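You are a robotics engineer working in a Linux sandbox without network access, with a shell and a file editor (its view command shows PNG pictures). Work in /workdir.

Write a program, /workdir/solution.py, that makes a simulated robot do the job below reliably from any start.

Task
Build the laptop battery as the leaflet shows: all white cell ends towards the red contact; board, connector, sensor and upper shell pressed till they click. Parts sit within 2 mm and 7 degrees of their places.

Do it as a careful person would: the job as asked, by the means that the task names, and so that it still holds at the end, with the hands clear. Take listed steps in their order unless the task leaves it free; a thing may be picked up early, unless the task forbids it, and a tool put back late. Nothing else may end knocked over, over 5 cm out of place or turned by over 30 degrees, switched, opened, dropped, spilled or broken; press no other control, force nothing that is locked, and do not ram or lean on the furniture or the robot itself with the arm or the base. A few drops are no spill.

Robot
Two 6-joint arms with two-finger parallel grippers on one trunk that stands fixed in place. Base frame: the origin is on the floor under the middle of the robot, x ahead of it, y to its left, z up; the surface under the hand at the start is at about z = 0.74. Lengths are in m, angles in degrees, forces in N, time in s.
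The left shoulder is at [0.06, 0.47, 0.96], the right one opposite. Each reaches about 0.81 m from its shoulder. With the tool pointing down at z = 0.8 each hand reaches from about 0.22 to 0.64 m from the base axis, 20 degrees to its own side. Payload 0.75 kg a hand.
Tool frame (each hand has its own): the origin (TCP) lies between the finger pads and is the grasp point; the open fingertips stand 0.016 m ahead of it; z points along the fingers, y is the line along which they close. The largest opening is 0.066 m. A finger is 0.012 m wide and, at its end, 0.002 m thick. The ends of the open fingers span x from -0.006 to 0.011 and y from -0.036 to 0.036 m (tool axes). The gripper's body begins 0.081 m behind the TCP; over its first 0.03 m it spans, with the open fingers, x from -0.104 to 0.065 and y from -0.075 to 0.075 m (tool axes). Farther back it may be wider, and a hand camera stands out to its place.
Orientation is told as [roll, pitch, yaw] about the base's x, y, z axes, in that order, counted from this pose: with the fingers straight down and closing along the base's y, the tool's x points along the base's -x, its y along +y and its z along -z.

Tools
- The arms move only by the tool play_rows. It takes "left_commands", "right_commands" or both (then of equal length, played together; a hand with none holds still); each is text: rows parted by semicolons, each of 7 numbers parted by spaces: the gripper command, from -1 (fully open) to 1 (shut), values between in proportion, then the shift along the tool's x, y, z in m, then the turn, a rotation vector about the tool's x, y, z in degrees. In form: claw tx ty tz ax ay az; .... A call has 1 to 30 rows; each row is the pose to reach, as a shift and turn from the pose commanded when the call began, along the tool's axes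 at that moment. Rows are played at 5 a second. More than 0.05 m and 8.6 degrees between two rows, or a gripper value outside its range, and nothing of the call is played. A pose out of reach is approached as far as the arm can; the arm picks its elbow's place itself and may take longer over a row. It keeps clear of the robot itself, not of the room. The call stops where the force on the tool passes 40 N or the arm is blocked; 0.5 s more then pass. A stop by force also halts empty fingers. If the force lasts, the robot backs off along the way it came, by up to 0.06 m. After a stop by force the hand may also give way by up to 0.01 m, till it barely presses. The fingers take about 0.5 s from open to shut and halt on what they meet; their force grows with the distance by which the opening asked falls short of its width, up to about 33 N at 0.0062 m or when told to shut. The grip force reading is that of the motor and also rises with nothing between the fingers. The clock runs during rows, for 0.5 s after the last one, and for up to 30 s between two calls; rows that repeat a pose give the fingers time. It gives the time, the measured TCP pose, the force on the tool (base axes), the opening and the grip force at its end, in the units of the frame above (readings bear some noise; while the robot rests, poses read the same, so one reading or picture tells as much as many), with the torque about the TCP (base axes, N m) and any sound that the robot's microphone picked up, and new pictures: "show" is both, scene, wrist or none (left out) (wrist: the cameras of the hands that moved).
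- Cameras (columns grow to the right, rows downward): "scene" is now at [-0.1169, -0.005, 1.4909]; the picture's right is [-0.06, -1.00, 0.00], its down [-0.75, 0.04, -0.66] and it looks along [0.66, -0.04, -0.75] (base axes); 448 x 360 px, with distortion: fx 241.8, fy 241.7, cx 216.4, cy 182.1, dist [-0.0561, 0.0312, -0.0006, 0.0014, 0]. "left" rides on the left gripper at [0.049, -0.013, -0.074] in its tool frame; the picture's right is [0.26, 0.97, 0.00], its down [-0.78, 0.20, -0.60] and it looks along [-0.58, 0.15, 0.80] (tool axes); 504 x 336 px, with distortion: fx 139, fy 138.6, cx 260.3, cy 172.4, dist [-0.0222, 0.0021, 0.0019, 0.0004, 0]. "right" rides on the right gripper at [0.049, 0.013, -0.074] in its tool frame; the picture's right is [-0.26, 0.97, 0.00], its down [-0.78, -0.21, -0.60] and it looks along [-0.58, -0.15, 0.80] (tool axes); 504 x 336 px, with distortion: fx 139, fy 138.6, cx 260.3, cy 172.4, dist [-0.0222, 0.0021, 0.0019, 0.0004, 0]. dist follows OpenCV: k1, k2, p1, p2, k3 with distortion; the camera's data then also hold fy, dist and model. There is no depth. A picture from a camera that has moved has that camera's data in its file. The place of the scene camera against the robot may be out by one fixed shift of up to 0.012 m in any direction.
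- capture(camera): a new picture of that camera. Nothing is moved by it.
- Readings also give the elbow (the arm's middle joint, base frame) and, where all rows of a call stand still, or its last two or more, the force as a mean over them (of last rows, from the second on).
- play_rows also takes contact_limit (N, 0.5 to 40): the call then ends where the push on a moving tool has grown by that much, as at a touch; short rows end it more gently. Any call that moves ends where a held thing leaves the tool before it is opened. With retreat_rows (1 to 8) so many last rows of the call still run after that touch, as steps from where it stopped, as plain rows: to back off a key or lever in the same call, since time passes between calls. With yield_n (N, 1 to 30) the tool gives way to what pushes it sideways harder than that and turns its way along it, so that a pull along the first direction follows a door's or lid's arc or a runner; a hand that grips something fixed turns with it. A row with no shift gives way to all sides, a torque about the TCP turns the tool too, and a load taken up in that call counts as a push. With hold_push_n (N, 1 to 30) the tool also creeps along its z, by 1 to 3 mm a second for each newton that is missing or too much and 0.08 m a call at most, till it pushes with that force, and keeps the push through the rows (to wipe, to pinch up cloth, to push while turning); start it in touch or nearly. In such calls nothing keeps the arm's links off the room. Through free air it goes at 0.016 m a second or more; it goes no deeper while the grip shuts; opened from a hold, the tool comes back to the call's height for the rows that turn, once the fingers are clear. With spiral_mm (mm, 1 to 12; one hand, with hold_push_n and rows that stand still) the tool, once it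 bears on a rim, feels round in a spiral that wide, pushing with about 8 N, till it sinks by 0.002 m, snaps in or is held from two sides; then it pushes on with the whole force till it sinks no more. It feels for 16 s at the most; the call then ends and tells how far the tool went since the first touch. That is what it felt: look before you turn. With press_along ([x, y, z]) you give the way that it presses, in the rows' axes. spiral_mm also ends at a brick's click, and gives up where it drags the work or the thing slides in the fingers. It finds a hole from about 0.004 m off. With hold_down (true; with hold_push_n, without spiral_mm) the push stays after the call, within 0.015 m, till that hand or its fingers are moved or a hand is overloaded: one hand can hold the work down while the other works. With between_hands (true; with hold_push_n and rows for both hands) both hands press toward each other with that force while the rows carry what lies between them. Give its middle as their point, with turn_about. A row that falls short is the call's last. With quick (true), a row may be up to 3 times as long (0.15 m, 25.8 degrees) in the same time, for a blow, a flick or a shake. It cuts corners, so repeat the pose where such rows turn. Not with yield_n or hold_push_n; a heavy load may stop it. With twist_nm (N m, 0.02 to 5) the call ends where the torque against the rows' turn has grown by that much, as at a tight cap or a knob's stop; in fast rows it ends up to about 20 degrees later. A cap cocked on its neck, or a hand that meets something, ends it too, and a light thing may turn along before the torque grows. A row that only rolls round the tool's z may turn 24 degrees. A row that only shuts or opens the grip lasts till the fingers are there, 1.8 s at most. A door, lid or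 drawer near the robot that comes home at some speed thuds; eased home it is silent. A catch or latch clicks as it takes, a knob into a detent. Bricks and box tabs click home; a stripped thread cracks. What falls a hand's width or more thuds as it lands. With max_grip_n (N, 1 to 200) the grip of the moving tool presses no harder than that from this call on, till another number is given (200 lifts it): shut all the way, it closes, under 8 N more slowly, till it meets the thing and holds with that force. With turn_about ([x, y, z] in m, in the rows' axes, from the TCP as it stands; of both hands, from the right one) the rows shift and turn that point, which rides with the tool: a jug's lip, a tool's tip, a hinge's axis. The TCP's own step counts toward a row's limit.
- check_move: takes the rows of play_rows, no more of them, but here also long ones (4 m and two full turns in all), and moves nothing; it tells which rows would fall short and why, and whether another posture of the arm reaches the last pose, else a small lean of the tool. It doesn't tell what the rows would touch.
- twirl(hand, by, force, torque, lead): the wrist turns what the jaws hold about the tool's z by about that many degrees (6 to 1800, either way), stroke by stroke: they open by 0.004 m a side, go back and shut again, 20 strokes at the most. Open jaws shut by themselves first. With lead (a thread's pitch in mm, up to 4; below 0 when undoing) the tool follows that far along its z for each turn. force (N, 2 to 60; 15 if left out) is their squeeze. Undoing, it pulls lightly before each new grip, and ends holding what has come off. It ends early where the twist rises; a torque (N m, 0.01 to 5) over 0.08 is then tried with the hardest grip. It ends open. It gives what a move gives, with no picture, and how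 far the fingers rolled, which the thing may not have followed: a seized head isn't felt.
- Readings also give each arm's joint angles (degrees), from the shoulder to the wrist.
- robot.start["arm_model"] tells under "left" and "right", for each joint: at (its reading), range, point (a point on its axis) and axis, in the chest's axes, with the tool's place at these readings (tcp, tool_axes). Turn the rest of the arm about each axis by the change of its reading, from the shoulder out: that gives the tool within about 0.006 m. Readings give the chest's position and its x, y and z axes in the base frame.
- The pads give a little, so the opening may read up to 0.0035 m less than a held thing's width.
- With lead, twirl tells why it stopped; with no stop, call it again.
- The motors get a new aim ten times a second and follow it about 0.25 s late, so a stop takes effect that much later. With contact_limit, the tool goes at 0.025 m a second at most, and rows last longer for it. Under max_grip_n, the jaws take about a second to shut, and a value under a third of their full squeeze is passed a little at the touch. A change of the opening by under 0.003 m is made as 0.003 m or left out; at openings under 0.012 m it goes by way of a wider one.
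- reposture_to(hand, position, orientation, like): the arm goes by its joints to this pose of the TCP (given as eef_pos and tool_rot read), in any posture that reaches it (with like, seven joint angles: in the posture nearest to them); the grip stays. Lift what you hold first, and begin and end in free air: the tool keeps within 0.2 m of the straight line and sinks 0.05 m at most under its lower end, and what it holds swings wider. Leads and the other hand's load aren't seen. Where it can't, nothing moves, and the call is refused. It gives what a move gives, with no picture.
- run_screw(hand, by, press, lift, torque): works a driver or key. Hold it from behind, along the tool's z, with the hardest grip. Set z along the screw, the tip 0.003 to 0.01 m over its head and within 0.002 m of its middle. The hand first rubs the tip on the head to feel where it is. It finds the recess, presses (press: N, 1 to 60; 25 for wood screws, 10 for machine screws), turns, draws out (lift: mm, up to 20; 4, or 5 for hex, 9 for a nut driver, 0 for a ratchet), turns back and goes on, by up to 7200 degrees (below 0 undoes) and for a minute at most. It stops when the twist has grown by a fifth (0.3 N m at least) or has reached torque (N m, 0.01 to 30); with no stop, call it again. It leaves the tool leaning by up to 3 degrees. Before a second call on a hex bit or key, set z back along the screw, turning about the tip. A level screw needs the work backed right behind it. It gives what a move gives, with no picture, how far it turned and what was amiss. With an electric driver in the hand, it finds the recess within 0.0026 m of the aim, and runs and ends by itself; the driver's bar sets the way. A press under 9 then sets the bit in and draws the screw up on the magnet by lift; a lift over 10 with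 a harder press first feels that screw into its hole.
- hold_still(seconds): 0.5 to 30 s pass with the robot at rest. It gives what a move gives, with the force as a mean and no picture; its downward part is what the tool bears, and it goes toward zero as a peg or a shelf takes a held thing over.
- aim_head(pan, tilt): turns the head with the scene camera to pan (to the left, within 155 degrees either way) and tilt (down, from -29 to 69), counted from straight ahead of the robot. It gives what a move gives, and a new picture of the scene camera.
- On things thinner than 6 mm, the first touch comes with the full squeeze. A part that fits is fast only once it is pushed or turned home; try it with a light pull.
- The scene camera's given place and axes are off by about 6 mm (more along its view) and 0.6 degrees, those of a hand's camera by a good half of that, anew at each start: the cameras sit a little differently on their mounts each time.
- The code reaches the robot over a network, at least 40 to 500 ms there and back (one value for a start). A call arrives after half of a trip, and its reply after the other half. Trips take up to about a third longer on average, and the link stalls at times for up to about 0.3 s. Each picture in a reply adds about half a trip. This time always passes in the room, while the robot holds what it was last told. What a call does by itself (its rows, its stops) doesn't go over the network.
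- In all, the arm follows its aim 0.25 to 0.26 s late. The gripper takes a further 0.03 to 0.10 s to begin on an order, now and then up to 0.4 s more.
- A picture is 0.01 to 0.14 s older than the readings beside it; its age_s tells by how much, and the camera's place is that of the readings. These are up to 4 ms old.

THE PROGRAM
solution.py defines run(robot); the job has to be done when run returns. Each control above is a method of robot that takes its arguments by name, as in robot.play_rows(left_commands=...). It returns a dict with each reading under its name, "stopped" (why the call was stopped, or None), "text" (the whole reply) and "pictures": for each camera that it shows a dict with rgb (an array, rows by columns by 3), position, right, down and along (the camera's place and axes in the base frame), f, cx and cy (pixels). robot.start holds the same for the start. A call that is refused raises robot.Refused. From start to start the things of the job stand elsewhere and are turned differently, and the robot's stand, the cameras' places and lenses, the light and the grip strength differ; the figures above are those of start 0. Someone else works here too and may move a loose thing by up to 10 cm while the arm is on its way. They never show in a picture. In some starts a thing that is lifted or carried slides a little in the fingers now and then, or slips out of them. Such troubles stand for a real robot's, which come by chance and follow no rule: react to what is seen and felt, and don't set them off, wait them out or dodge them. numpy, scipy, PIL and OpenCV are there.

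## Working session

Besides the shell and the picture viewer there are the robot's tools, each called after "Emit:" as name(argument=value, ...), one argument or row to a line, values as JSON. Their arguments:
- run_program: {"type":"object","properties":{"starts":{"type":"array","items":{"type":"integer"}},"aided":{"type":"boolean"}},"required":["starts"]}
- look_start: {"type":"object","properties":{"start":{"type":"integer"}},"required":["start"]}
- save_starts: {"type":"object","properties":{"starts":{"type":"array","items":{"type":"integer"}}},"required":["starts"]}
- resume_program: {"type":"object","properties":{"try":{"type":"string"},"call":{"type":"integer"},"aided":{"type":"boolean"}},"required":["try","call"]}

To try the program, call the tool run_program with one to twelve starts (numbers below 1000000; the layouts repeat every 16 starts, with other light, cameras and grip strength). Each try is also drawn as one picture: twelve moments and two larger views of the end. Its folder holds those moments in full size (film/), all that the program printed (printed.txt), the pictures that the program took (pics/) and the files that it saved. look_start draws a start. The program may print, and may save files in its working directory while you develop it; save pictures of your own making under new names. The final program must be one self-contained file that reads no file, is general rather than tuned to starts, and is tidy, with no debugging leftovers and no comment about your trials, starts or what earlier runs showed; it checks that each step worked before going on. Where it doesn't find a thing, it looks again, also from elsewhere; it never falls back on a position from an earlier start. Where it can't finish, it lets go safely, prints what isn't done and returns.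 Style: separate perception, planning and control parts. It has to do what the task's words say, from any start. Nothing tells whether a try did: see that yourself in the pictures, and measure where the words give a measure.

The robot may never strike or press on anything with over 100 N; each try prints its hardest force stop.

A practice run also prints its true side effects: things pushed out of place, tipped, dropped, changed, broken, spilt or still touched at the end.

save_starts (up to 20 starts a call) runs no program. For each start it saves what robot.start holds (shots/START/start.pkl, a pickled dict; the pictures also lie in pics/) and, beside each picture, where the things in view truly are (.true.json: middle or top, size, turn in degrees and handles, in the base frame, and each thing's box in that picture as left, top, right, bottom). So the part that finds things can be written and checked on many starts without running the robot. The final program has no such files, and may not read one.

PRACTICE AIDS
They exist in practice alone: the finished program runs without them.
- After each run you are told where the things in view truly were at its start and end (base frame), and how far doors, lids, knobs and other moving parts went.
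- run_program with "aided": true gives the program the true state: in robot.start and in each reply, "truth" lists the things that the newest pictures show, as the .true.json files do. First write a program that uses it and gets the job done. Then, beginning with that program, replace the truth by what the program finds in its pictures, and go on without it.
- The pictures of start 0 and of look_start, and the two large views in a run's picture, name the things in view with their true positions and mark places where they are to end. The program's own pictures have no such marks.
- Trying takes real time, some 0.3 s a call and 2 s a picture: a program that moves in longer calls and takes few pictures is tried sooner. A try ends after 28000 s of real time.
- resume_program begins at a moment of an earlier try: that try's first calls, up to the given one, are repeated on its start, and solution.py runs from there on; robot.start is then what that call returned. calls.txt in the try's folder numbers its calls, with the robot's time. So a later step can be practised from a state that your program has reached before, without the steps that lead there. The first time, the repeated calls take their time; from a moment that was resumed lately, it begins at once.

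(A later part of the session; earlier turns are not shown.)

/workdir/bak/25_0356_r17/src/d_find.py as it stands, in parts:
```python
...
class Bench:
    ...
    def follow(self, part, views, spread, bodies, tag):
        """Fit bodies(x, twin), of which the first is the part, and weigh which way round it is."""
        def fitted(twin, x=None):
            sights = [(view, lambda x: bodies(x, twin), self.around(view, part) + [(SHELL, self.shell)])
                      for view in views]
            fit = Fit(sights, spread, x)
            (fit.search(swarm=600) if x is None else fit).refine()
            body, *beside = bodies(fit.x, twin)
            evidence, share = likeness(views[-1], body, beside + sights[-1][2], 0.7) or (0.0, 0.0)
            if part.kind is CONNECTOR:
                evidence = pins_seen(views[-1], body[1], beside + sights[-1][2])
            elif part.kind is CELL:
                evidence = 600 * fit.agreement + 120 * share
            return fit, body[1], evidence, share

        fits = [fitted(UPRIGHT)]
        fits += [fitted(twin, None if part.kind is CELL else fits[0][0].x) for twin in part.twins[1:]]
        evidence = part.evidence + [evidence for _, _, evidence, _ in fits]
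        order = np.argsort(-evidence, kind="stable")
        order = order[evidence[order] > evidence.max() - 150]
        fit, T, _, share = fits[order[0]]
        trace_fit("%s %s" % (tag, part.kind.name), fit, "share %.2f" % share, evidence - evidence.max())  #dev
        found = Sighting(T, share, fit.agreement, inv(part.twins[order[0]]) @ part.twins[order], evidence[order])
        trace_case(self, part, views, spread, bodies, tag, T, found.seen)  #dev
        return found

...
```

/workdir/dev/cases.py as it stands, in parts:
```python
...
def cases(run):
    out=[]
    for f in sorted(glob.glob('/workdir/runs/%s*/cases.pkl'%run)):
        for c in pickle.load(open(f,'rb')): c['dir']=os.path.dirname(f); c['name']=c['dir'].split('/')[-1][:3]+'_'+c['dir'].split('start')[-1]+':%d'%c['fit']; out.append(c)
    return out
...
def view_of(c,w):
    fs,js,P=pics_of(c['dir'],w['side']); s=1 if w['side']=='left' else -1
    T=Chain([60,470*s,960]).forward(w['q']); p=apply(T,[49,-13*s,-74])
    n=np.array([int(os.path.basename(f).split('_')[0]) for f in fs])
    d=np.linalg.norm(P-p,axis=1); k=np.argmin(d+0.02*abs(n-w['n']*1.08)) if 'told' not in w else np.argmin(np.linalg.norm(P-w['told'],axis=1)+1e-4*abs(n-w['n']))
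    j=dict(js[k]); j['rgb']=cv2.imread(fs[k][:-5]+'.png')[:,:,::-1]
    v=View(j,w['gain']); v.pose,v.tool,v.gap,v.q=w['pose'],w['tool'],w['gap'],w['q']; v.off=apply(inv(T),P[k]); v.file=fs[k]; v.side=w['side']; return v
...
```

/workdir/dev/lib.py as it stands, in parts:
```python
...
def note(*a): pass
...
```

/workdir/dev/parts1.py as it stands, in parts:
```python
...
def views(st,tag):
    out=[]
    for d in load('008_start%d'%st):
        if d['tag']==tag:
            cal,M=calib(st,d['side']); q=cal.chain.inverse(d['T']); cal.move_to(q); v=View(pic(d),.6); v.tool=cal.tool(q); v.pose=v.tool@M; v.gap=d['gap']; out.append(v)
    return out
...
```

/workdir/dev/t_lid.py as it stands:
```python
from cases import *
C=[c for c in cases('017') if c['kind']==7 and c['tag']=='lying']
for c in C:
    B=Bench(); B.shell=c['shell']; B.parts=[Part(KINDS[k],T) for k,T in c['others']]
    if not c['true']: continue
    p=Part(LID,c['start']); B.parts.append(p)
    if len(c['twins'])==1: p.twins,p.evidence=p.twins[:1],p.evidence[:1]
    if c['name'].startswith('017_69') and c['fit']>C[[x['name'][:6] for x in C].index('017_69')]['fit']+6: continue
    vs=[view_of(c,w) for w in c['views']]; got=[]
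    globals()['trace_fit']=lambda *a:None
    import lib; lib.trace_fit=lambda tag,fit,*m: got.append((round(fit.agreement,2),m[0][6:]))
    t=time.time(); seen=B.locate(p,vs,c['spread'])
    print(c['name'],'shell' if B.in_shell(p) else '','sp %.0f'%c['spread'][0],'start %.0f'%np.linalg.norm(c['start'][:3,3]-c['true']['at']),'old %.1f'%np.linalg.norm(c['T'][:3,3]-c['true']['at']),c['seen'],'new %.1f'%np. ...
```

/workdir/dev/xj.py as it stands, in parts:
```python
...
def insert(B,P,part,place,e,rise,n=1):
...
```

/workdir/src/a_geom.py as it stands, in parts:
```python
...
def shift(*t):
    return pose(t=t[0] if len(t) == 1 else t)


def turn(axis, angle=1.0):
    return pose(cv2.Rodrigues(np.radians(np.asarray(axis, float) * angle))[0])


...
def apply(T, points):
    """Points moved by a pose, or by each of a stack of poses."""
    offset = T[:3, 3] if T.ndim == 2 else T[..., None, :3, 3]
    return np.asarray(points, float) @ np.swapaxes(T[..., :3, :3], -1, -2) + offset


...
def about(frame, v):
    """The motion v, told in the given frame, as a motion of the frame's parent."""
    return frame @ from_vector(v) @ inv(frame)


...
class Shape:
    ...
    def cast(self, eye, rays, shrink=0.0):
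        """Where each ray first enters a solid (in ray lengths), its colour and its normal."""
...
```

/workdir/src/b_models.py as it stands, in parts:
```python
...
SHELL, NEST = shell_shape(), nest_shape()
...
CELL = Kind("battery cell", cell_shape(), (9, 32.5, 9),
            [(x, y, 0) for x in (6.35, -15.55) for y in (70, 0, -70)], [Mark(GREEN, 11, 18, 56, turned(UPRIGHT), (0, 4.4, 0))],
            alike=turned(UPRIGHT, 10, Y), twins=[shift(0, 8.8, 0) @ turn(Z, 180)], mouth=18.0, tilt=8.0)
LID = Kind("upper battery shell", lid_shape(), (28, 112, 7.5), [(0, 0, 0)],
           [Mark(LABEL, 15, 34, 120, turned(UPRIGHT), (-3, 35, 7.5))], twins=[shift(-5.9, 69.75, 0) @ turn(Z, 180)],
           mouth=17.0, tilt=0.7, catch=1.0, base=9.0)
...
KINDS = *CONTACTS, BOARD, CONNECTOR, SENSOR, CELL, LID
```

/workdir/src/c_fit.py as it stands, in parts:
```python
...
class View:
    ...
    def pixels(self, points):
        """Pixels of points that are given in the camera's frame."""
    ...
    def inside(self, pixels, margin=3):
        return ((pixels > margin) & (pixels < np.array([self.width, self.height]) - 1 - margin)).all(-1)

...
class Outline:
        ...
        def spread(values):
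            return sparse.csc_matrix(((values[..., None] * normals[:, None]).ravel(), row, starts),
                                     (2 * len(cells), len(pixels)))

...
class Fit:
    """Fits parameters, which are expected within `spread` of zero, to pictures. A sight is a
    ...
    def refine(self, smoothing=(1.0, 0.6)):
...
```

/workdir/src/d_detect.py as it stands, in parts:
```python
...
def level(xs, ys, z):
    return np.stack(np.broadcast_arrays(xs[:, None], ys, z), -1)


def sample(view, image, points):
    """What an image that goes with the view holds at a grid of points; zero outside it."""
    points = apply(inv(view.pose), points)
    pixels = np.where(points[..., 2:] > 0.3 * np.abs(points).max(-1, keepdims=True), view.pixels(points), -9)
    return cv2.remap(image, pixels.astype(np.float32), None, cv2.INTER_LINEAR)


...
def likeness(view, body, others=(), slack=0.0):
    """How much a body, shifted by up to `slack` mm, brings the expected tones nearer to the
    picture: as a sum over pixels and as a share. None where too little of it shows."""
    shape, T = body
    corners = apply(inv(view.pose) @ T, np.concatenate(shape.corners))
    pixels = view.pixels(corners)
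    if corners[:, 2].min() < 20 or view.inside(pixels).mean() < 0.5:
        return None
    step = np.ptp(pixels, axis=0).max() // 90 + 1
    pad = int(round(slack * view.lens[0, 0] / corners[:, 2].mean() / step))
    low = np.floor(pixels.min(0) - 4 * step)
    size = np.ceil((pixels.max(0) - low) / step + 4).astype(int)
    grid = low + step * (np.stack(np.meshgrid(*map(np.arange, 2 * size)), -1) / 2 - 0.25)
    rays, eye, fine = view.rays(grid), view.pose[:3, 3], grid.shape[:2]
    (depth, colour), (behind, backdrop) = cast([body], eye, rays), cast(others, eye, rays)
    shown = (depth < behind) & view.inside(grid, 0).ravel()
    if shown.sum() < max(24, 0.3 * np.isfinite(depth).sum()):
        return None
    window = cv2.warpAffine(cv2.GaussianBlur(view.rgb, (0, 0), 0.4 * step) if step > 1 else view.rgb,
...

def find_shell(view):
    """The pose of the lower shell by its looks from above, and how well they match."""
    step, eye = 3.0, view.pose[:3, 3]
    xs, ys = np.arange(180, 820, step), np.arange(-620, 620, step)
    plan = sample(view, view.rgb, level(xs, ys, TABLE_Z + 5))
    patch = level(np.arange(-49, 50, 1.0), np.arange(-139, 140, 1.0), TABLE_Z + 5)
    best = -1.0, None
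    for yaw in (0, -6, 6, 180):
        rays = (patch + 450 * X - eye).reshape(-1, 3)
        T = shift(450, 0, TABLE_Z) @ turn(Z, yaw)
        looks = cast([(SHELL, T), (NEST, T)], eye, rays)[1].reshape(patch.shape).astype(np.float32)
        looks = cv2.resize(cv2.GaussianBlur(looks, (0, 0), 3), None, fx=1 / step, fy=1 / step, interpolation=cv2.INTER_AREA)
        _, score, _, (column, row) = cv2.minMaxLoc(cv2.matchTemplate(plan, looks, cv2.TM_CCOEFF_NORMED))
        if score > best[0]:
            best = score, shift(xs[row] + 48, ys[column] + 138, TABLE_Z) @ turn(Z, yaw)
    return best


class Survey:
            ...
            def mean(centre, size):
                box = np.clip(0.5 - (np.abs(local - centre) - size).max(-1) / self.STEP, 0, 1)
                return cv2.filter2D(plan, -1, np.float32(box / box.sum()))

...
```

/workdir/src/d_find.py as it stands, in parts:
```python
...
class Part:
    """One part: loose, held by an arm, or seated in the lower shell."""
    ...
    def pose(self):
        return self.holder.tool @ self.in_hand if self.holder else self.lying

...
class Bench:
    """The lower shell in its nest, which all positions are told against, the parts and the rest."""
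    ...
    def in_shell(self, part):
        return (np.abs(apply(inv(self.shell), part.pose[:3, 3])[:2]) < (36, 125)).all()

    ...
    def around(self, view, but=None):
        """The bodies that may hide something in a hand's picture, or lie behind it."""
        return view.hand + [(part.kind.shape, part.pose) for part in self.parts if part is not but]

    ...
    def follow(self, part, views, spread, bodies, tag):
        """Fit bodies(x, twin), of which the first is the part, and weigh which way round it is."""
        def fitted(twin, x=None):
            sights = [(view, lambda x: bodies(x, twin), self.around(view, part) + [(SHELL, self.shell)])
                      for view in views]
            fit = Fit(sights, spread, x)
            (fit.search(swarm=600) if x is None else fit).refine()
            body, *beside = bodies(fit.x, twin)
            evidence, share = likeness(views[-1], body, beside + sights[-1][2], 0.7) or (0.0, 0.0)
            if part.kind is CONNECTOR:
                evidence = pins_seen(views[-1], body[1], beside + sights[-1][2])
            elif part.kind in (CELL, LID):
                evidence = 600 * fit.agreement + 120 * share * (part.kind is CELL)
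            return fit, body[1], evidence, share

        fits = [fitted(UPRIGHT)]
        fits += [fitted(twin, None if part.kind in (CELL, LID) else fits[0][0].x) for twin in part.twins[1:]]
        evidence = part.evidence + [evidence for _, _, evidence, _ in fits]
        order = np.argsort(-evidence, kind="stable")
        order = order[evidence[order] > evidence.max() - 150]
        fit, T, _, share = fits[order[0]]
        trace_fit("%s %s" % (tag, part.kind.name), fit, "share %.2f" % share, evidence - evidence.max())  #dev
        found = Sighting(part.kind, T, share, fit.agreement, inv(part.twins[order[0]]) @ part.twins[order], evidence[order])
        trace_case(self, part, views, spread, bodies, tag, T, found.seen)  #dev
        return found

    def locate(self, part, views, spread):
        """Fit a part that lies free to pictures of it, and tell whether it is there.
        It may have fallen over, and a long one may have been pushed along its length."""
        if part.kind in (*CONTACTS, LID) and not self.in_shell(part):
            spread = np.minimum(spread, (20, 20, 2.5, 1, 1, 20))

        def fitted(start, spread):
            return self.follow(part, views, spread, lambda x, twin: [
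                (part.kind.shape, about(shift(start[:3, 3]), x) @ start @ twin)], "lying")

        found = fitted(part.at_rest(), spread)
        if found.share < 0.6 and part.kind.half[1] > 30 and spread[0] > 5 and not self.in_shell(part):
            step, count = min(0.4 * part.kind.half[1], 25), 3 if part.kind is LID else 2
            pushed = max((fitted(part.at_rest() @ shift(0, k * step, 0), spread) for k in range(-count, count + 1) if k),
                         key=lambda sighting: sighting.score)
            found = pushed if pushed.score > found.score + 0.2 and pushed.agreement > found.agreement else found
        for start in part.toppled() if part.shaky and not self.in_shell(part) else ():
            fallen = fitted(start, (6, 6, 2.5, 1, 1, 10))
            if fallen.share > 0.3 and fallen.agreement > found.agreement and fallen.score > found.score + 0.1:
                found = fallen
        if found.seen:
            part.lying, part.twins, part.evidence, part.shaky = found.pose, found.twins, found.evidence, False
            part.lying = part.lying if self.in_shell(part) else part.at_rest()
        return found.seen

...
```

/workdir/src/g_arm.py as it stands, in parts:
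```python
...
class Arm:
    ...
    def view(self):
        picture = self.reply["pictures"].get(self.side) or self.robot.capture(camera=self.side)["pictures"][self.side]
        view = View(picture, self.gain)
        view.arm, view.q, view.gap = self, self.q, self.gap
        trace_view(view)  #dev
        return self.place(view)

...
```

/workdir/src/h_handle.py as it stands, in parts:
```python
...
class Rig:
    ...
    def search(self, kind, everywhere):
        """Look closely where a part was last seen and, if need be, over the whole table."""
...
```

```bash
cd /workdir && python3 - <<'E'
import sys; sys.path.insert(0,'dev'); from ed import *
sub('d_detect.py','''    pixels = view.pixels(corners)
    if corners[:, 2].min() < 20 or view.inside(pixels).mean() < 0.5:
        return None
    step = np.ptp(pixels, axis=0).max() // 90 + 1
    pad = int(round(slack * view.lens[0, 0] / corners[:, 2].mean() / step))
''','''    pixels = view.pixels(corners).clip(0, (view.width, view.height))
    if corners[:, 2].mean() < 30 or view.inside(pixels).mean() < 0.5 and np.ptp(pixels, axis=0).min() < 60:
        return None
    step = np.ptp(pixels, axis=0).max() // 90 + 1
    pad = int(round(slack * view.lens[0, 0] / corners[:, 2].mean() / step))
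''')
E
cat > dev/t_lid2.py <<'E'
from cases import *
C=[c for c in cases('017') if c['kind']==7 and c['tag']=='lying' and c['true'] and abs(c['true']['tilt'])<3]
seen=collections.Counter()
for c in C:
    B=Bench(); B.shell=c['shell']; B.parts=[Part(KINDS[k],T) for k,T in c['others']]
    seen[c['name'][:6]]+=1
    if seen[c['name'][:6]]>8: continue
    T=shift(c['true']['at'])@turn(Z,c['true']['yaw']+90)
    p=Part(LID,T); B.parts.append(p)
    if B.in_shell(p): continue
    vs=[view_of(c,w) for w in c['views']]; out=[]
    for tw in LID.twins:
        bodies=lambda x:[(LID.shape,about(shift(T[:3,3]),x)@T@tw)]
        sights=[(v,bodies,B.around(v,p)+[(SHELL,B.shell)]) for v in vs]
        f=Fit(sights,[6,6,2.5,1,1,7]).search(swarm=600).refine()
        e=likeness(vs[-1],bodies(f.x)[0],sights[-1][2],0.7)
        out.append((f.agreement,f.length,*(e or (np.nan,np.nan)),np.linalg.norm(f.x[:3])))
    print(c['name'],' | '.join('agr %.2f len %4d ev %6.0f share %.2f off %.1f'%o for o in out),' d agr %.2f ev %.0f'%(out[0][0]-out[1][0],out[0][2]-out[1][2]),flush=True)
E
timeout 550 dev/py dev/t_lid2.py
```

```text
017_64:100 agr 0.50 len  318 ev    376 share 0.50 off 1.8 | agr 0.35 len  232 ev    275 share 0.30 off 2.9  d agr 0.14 ev 101
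017_64:201 agr 0.61 len  627 ev    433 share 0.41 off 2.1 | agr 0.32 len  777 ev   -123 share -0.07 off 2.0  d agr 0.30 ev 556
017_64:202 agr 0.60 len 1271 ev    198 share 0.16 off 1.8 | agr 0.30 len 1663 ev   -492 share -0.17 off 1.4  d agr 0.30 ev 691
017_64:251 agr 0.52 len  877 ev   1389 share 0.66 off 1.9 | agr 0.59 len  629 ev   1129 share 0.75 off 2.3  d agr -0.07 ev 260
017_64:252 agr 0.51 len  840 ev    169 share 0.10 off 3.0 | agr 0.41 len  581 ev    459 share 0.53 off 1.8  d agr 0.10 ev -290
017_64:253 agr 0.56 len  875 ev     60 share 0.04 off 2.0 | agr 0.46 len  889 ev    139 share 0.09 off 2.0  d agr 0.09 ev -80
017_64:254 agr 0.56 len 1891 ev   -912 share -0.46 off 1.8 | agr 0.47 len 1886 ev   -809 share -0.38 off 1.8  d agr 0.09 ev -103
017_65:272 agr 0.53 len  802 ev    948 share 0.76 off 0.8 | agr 0.50 len 1010 ev    863 share 0.62 off 0.8  d agr 0.03 ev 85
017_65:273 agr 0.53 len 1749 ev   1096 share 0.53 off 0.6 | agr 0.50 len 2169 ev    822 share 0.39 off 0.6  d agr 0.03 ev 275
017_68:297 agr 0.53 len  869 ev    867 share 0.46 off 1.5 | agr 0.60 len  729 ev    761 share 0.44 off 1.5  d agr -0.07 ev 106
017_68:298 agr 0.54 len 1852 ev    741 share 0.27 off 1.4 | agr 0.60 len 1572 ev    773 share 0.28 off 1.4  d agr -0.07 ev -32
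017_69:226 agr 0.56 len  780 ev    690 share 0.51 off 0.7 | agr 0.48 len  982 ev    532 share 0.35 off 0.7  d agr 0.08 ev 158
017_69:227 agr 0.49 len  841 ev    584 share 0.49 off 0.4 | agr 0.42 len  684 ev    294 share 0.32 off 0.4  d agr 0.06 ev 290
017_69:228 agr 0.54 len  666 ev    449 share 0.57 off 1.7 | agr 0.30 len  503 ev    263 share 0.39 off 0.7  d agr 0.24 ev 185
017_69:229 agr 0.39 len  854 ev    468 share 0.61 off 3.0 | agr 0.33 len  589 ev    508 share 0.56 off 1.1  d agr 0.05 ev -39
017_69:230 agr 0.42 len  643 ev    388 share 0.37 off 1.4 | agr 0.34 len  448 ev    234 share 0.22 off 1.4  d agr 0.09 ev 155
017_69:231 agr 0.49 len  673 ev    794 share 0.49 off 1.6 | agr 0.56 len  778 ev   1081 share 0.46 off 1.5  d agr -0.07 ev -286
017_69:232 agr 0.54 len  630 ev    212 share 0.18 off 1.3 | agr 0.45 len  781 ev    304 share 0.19 off 1.4  d agr 0.09 ev -91
017_69:233 agr 0.46 len  674 ev    565 share 0.39 off 1.4 | agr 0.53 len  772 ev    823 share 0.37 off 1.2  d agr -0.07 ev -258
017_71:208 agr 0.28 len  595 ev    223 share 0.54 off 1.2 | agr 0.07 len  289 ev    -12 share -0.05 off 4.5  d agr 0.22 ev 235
017_71:209 agr 0.67 len  671 ev    456 share 0.68 off 1.4 | agr 0.35 len  364 ev    110 share 0.28 off 17.9  d agr 0.32 ev 346
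017_71:210 agr 0.40 len  598 ev    460 share 0.66 off 1.4 | agr 0.39 len  426 ev    273 share 0.48 off 1.4  d agr 0.01 ev 187
017_71:211 agr 0.37 len  685 ev    539 share 0.67 off 1.7 | agr 0.41 len  462 ev    317 share 0.51 off 1.7  d agr -0.04 ev 222
017_71:212 agr 0.39 len 1394 ev    588 share 0.55 off 1.6 | agr 0.39 len  962 ev    236 share 0.31 off 1.8  d agr -0.00 ev 352
017_72:123 agr 0.57 len  914 ev   1020 share 0.58 off 0.8 | agr 0.39 len 1199 ev    555 share 0.39 off 0.8  d agr 0.19 ev 465
017_72:205 agr 0.65 len  489 ev    537 share 0.61 off 0.9 | agr 0.26 len  819 ev    134 share 0.14 off 1.2  d agr 0.39 ev 403
017_72:206 agr 0.64 len 1072 ev    902 share 0.56 off 0.5 | agr 0.29 len 1670 ev   -106 share -0.06 off 0.5  d agr 0.35 ev 1009
017_72:209 agr 0.62 len  551 ev    725 share 0.63 off 1.2 | agr 0.32 len  755 ev    263 share 0.19 off 1.9  d agr 0.30 ev 462
017_72:210 agr 0.55 len  877 ev    184 share 0.13 off 1.9 | agr 0.61 len  734 ev    149 share 0.12 off 2.0  d agr -0.07 ev 36
017_72:211 agr 0.57 len 1821 ev   -558 share -0.34 off 1.9 | agr 0.60 len 1526 ev   -661 share -0.49 off 2.1  d agr -0.03 ev 103
017_74:199 agr 0.58 len  900 ev    143 share 0.14 off 2.1 | agr 0.44 len  706 ev    230 share 0.23 off 13.7  d agr 0.14 ev -88
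017_74:200 agr 0.59 len  943 ev    378 share 0.32 off 1.5 | agr 0.42 len  760 ev    409 share 0.35 off 12.6  d agr 0.17 ev -31
017_74:201 agr 0.62 len  549 ev    305 share 0.61 off 1.5 | agr 0.37 len  753 ev     24 share 0.04 off 1.7  d agr 0.25 ev 281
017_74:202 agr 0.60 len 1190 ev    183 share 0.27 off 1.3 | agr 0.32 len 1631 ev   -194 share -0.20 off 1.4  d agr 0.28 ev 377
017_75:213 agr 0.54 len  745 ev   1076 share 0.82 off 0.9 | agr 0.51 len  937 ev    950 share 0.65 off 0.9  d agr 0.02 ev 126
017_75:214 agr 0.52 len 1579 ev   1129 share 0.57 off 0.6 | agr 0.48 len 1981 ev    970 share 0.45 off 0.6  d agr 0.04 ev 159
017_76:203 agr 0.46 len  783 ev    608 share 0.66 off 1.1 | agr 0.44 len  616 ev    439 share 0.63 off 1.4  d agr 0.02 ev 170
017_76:204 agr 0.47 len 1667 ev   1053 share 0.64 off 1.1 | agr 0.49 len 1296 ev    744 share 0.66 off 1.2  d agr -0.02 ev 309
017_78:229 agr 0.56 len  746 ev    805 share 0.56 off 2.6 | agr 0.52 len  891 ev    517 share 0.41 off 2.7  d agr 0.04 ev 288
017_78:230 agr 0.55 len  789 ev    435 share 0.51 off 2.4 | agr 0.41 len  846 ev     -5 share -0.01 off 2.4  d agr 0.14 ev 439
017_78:231 agr 0.53 len 1728 ev    116 share 0.11 off 2.3 | agr 0.41 len 1781 ev   -289 share -0.25 off 2.4  d agr 0.13 ev 405
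017_79:214 agr 0.50 len  761 ev    630 share 0.55 off 1.3 | agr 0.60 len  544 ev    650 share 0.57 off 1.6  d agr -0.09 ev -20
017_79:215 agr 0.51 len 1633 ev   1135 share 0.51 off 1.0 | agr 0.58 len 1170 ev   1431 share 0.63 off 1.1  d agr -0.07 ev -296
017_79:218 agr 0.53 len  834 ev   1048 share 0.68 off 1.0 | agr 0.60 len  609 ev   1042 share 0.68 off 1.1  d agr -0.07 ev 6
017_79:219 agr 0.54 len  903 ev    737 share 0.64 off 0.9 | agr 0.48 len  827 ev    482 share 0.55 off 1.3  d agr 0.06 ev 255
017_79:220 agr 0.56 len 1913 ev    989 share 0.47 off 1.0 | agr 0.40 len 1767 ev    345 share 0.30 off 0.9  d agr 0.16 ev 644
```

```bash
cd /workdir && python3 - <<'E'
import sys; sys.path.insert(0,'dev'); from ed import *
sub('d_detect.py','''def find_shell(view):''','''def window_seen(view, T, others):
    """How much a picture speaks for the upper shell's dark window being where its pose says."""
    eye, points = view.pose[:3, 3], apply(T, level(np.array([20.5, 22.5]), np.arange(-67, -42, 2.0), LID.half[2]))
    tone = sample(view, view.rgb, points).mean(-1).ravel()
    shown = (tone > 0) & (cast(others, eye, points.reshape(-1, 3) - eye, -2.0)[0] > 1)
    if shown.any(): note("  window %.0f shown %.2f" % (np.median(tone[shown]), shown.mean()))  #dev
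    return 120 * np.clip((75 - tone[shown]) / 20, -1, 1).sum() / len(tone)


def find_shell(view):''')
sub('d_find.py','''            elif part.kind in (CELL, LID):
                evidence = 600 * fit.agreement + 120 * share * (part.kind is CELL)
''','''            elif part.kind is LID:
                evidence = window_seen(views[-1], body[1], beside + sights[-1][2])
            elif part.kind is CELL:
                evidence = 600 * fit.agreement + 120 * share
''')
sub('d_find.py','None if part.kind in (CELL, LID) else fits[0][0].x)','None if part.kind is CELL else fits[0][0].x)')
sub('d_find.py','''if found.share < 0.6 and part.kind.half[1] > 30 and spread[0] > 5 and not self.in_shell(part):''','''if found.score < 1.7 and part.kind.half[1] > 30 and spread[0] > 5 and (part.kind is LID or not self.in_shell(part)):''')
E
grep -n "def cast" -A22 src/a_geom.py | head -60
cat > dev/t_lid2.py <<'E'
from cases import *
import lib
C=[c for c in cases('017')+cases('016') if c['kind']==7 and c['tag']=='lying' and c['true'] and abs(c['true']['tilt'])<3]
seen=collections.Counter()
for c in C:
    B=Bench(); B.shell=c['shell']; B.parts=[Part(KINDS[k],T) for k,T in c['others']]
    seen[c['name'][:6]]+=1
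    if seen[c['name'][:6]]>8: continue
    T=shift(c['true']['at'])@turn(Z,c['true']['yaw']+90)
    p=Part(LID,T); B.parts.append(p)
    vs=[view_of(c,w) for w in c['views']]; out=[]
    bodies=lambda x:[(LID.shape,about(shift(T[:3,3]),x)@T)]
    sights=[(v,bodies,B.around(v,p)+[(SHELL,B.shell)]) for v in vs]
    f=Fit(sights,[6,6,2.5,1,1,7]).search(swarm=600).refine()
    for tw in LID.twins:
        msg=[]; lib.note=lambda *a: msg.append(a[0])
        out.append('%4.0f %-26s'%(window_seen(vs[-1],bodies(f.x)[0][1]@tw,sights[-1][2]),''.join(msg)))
    print('%-11s'%c['name'],'S' if B.in_shell(p) else ' ',' | '.join(out),flush=True)
E
timeout 550 dev/py dev/t_lid2.py
```

```text
137:    def cast(self, eye, rays, shrink=0.0):
138-        """Where each ray first enters a solid (in ray lengths), its colour and its normal."""
139-        first = np.full(len(rays), np.inf)
140-        colour, normal = np.zeros((2, len(rays), 3))
141-        for planes, tone in zip(self.planes, self.colours):
142-            slope = rays @ planes[:, :3].T
143-            slope[slope == 0] = 1e-9
144-            t = -(planes[:, :3] @ eye + planes[:, 3] + shrink) / slope
145-            entry = np.where(slope < 0, t, -np.inf)
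146-            near = entry.max(1)
147-            hit = (near < np.where(slope > 0, t, np.inf).min(1)) & (near > 0) & (near < first)
148-            first[hit], colour[hit] = near[hit], tone
149-            normal[hit] = planes[entry[hit].argmax(1), :3]
150-        return first, colour, normal
151-
152-
153-class Rod(Shape):
154-    """A round bar along y, in lengths of different colours."""
155-
156-    SIDES = 24
157-
158-    def __init__(self, radius, ends, colours):
159-        super().__init__()
017_64:100      84   window 45 shown 1.00     | -119   window 162 shown 1.00   
017_64:201     120   window 33 shown 1.00     | -112   window 126 shown 1.00   
017_64:202     119   window 15 shown 1.00     |   29   window 71 shown 1.00    
017_64:251      71   window 63 shown 1.00     |    0                           
017_64:252     120   window 16 shown 1.00     | -120   window 135 shown 1.00   
017_64:253     120   window 10 shown 1.00     | -110   window 105 shown 0.92   
017_64:254     120   window 6 shown 1.00      |  -43   window 90 shown 0.58    
017_65:272       0                            | -120   window 138 shown 1.00   
017_65:273       0                            | -120   window 134 shown 1.00   
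017_68:297     120   window 32 shown 1.00     |    0                           
017_68:298     120   window 16 shown 1.00     |    0                           
017_68:305  S    0                            |    0                           
017_69:226       0                            | -120   window 116 shown 1.00   
017_69:227      75   window 64 shown 1.00     |    0                           
017_69:228      98   window 47 shown 1.00     |    0                           
017_69:229     115   window 51 shown 1.00     |    0                           
017_69:230      85   window 59 shown 1.00     |    0                           
017_69:231       0                            |    0                           
017_69:232       0                            | -120   window 117 shown 1.00   
017_69:233       0                            |  -16   window 93 shown 0.15    
017_71:208     107   window 41 shown 1.00     |    0                           
017_71:209     120   window 39 shown 1.00     |    0                           
017_71:210      74   window 64 shown 1.00     |    0                           
017_71:211      91   window 54 shown 1.00     |    0                           
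017_71:212      67   window 64 shown 1.00     |    0                           
017_71:227  S   60   window 31 shown 0.50     |    0                           
017_71:229  S    0                            |    0                           
017_71:231  S    0                            |    0                           
017_72:123     120   window 5 shown 1.00      | -120   window 119 shown 1.00   
017_72:205     120   window 28 shown 1.00     | -109   window 107 shown 1.00   
017_72:206      23   window 74 shown 1.00     |  -85   window 91 shown 1.00    
017_72:209     120   window 26 shown 1.00     | -108   window 114 shown 1.00   
017_72:210      90   window 59 shown 1.00     |    0                           
017_72:211     108   window 50 shown 1.00     |    0                           
017_72:218  S    0                            |    0                           
017_74:199       0                            |    0                           
017_74:200     120   window 24 shown 1.00     |    0                           
017_74:201     120   window 30 shown 1.00     |  -85   window 109 shown 1.00   
017_74:202     120   window 37 shown 1.00     |  -73   window 103 shown 1.00   
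017_74:217  S    0                            |  -92   window 113 shown 1.00   
017_74:219  S    0                            |    0                           
017_74:221  S    0                            |  -32   window 131 shown 0.27   
017_75:213       0                            | -115   window 106 shown 1.00   
017_75:214       0                            | -112   window 107 shown 1.00   
017_75:229  S    0                            | -120   window 137 shown 1.00   
017_75:231  S    0                            |  -14   window 161 shown 0.12   
017_75:233  S    0                            | -106   window 167 shown 0.88   
017_76:203      67   window 64 shown 1.00     |    0                           
017_76:204      84   window 60 shown 1.00     |    0                           
017_76:211  S    0                            |    0                           
017_78:229       0                            | -120   window 155 shown 1.00   
017_78:230     120   window 34 shown 1.00     | -107   window 125 shown 0.92   
017_78:231     120   window 28 shown 1.00     |  -80   window 120 shown 0.69   
017_78:238  S    0                            |  -88   window 238 shown 0.73   
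017_79:214     120   window 45 shown 1.00     |    0                           
017_79:215     120   window 16 shown 1.00     |    0                           
017_79:218     120   window 38 shown 1.00     |    0                           
017_79:219     120   window 47 shown 1.00     | -101   window 99 shown 1.00    
017_79:220     120   window 46 shown 1.00     |  -88   window 100 shown 1.00   
017_79:227  S    0                            |  -85   window 122 shown 1.00   
016_50:186     119   window 48 shown 1.00     |    0                           
016_50:187     120   window 41 shown 1.00     |    0                           
016_50:189     120   window 33 shown 1.00     | -120   window 164 shown 1.00   
016_50:190     120   window 21 shown 1.00     | -116   window 157 shown 1.00   
016_50:197  S    0                            |  -82   window 147 shown 1.00   
016_54:215      19   window 53 shown 0.19     | -120   window 149 shown 1.00   
016_54:216       0                            | -120   window 140 shown 1.00   
016_54:223  S    0                            | -120   window 145 shown 1.00   
016_57:233     120   window 37 shown 1.00     |    0                           
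016_57:234     120   window 38 shown 1.00     |  -83   window 159 shown 0.69   
016_57:235     104   window 46 shown 1.00     | -120   window 159 shown 1.00   
016_57:236     107   window 39 shown 1.00     | -120   window 173 shown 1.00   
016_57:247  S    0                            |  -91   window 113 shown 1.00   
```

```bash
cd /workdir && timeout 500 dev/py dev/t_lid.py | awk '{ if ($0 !~ /017_65:3/) print }' | grep -v "shell sp 1 " | awk '{for(i=1;i<=NF;i++) if($i=="new"){ if($(i+1)>3 || $(i+2)=="False") print}}'; dev/build && dev/save r19
```

```text
017_64:100  sp 3 start 60 old 57.3 False new 60.5 False yaw 6/6 2 (0.02, '-0.21') 1 0s
017_64:202  sp 2 start 37 old 39.7 True new 37.2 False yaw 17/17 1 (0.21, '-0.10') 1 0s
017_64:219 shell sp 2 start 43 old 39.8 True new 39.8 True yaw -3/-3 1 (0.43, '0.73') 1 1s
017_64:236 shell sp 2 start 46 old 45.3 True new 45.3 True yaw -0/0 1 (0.38, '0.72') 1 1s
017_64:251  sp 2 start 43 old 42.6 True new 43.1 False yaw 2/3 1 (0.29, '0.39') 1 0s
017_64:252  sp 6 start 43 old 42.1 False new 3.1 True yaw 2/3 1 (0.51, '0.10') 7 1s
017_64:254  sp 2 start 72 old 71.7 False new 71.7 True yaw -177/3 1 (0.47, '-0.38') 1 0s
017_69:227  sp 6 start 1 old 7.5 True new 69.6 True yaw -164/16 1 (0.42, '0.32') 7 2s
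017_69:228  sp 9 start 7 old 7.2 True new 69.4 True yaw -176/4 1 (0.3, '0.39') 7 2s
017_69:229  sp 6 start 7 old 6.4 True new 70.4 True yaw -176/4 1 (0.33, '0.56') 7 2s
017_69:230  sp 9 start 9 old 10.0 True new 69.8 True yaw 176/-4 1 (0.34, '0.22') 7 2s
017_69:231  sp 6 start 10 old 11.2 True new 11.2 True yaw 180/-4 1 (0.38, '0.31') 7 2s
017_69:232  sp 9 start 22 old 16.3 True new 25.8 True yaw 177/-4 1 (0.36, '0.40') 7 2s
017_71:208  sp 6 start 3 old 6.9 True new 6.9 True yaw 1/1 2 (0.5, '0.59') 7 1s
```

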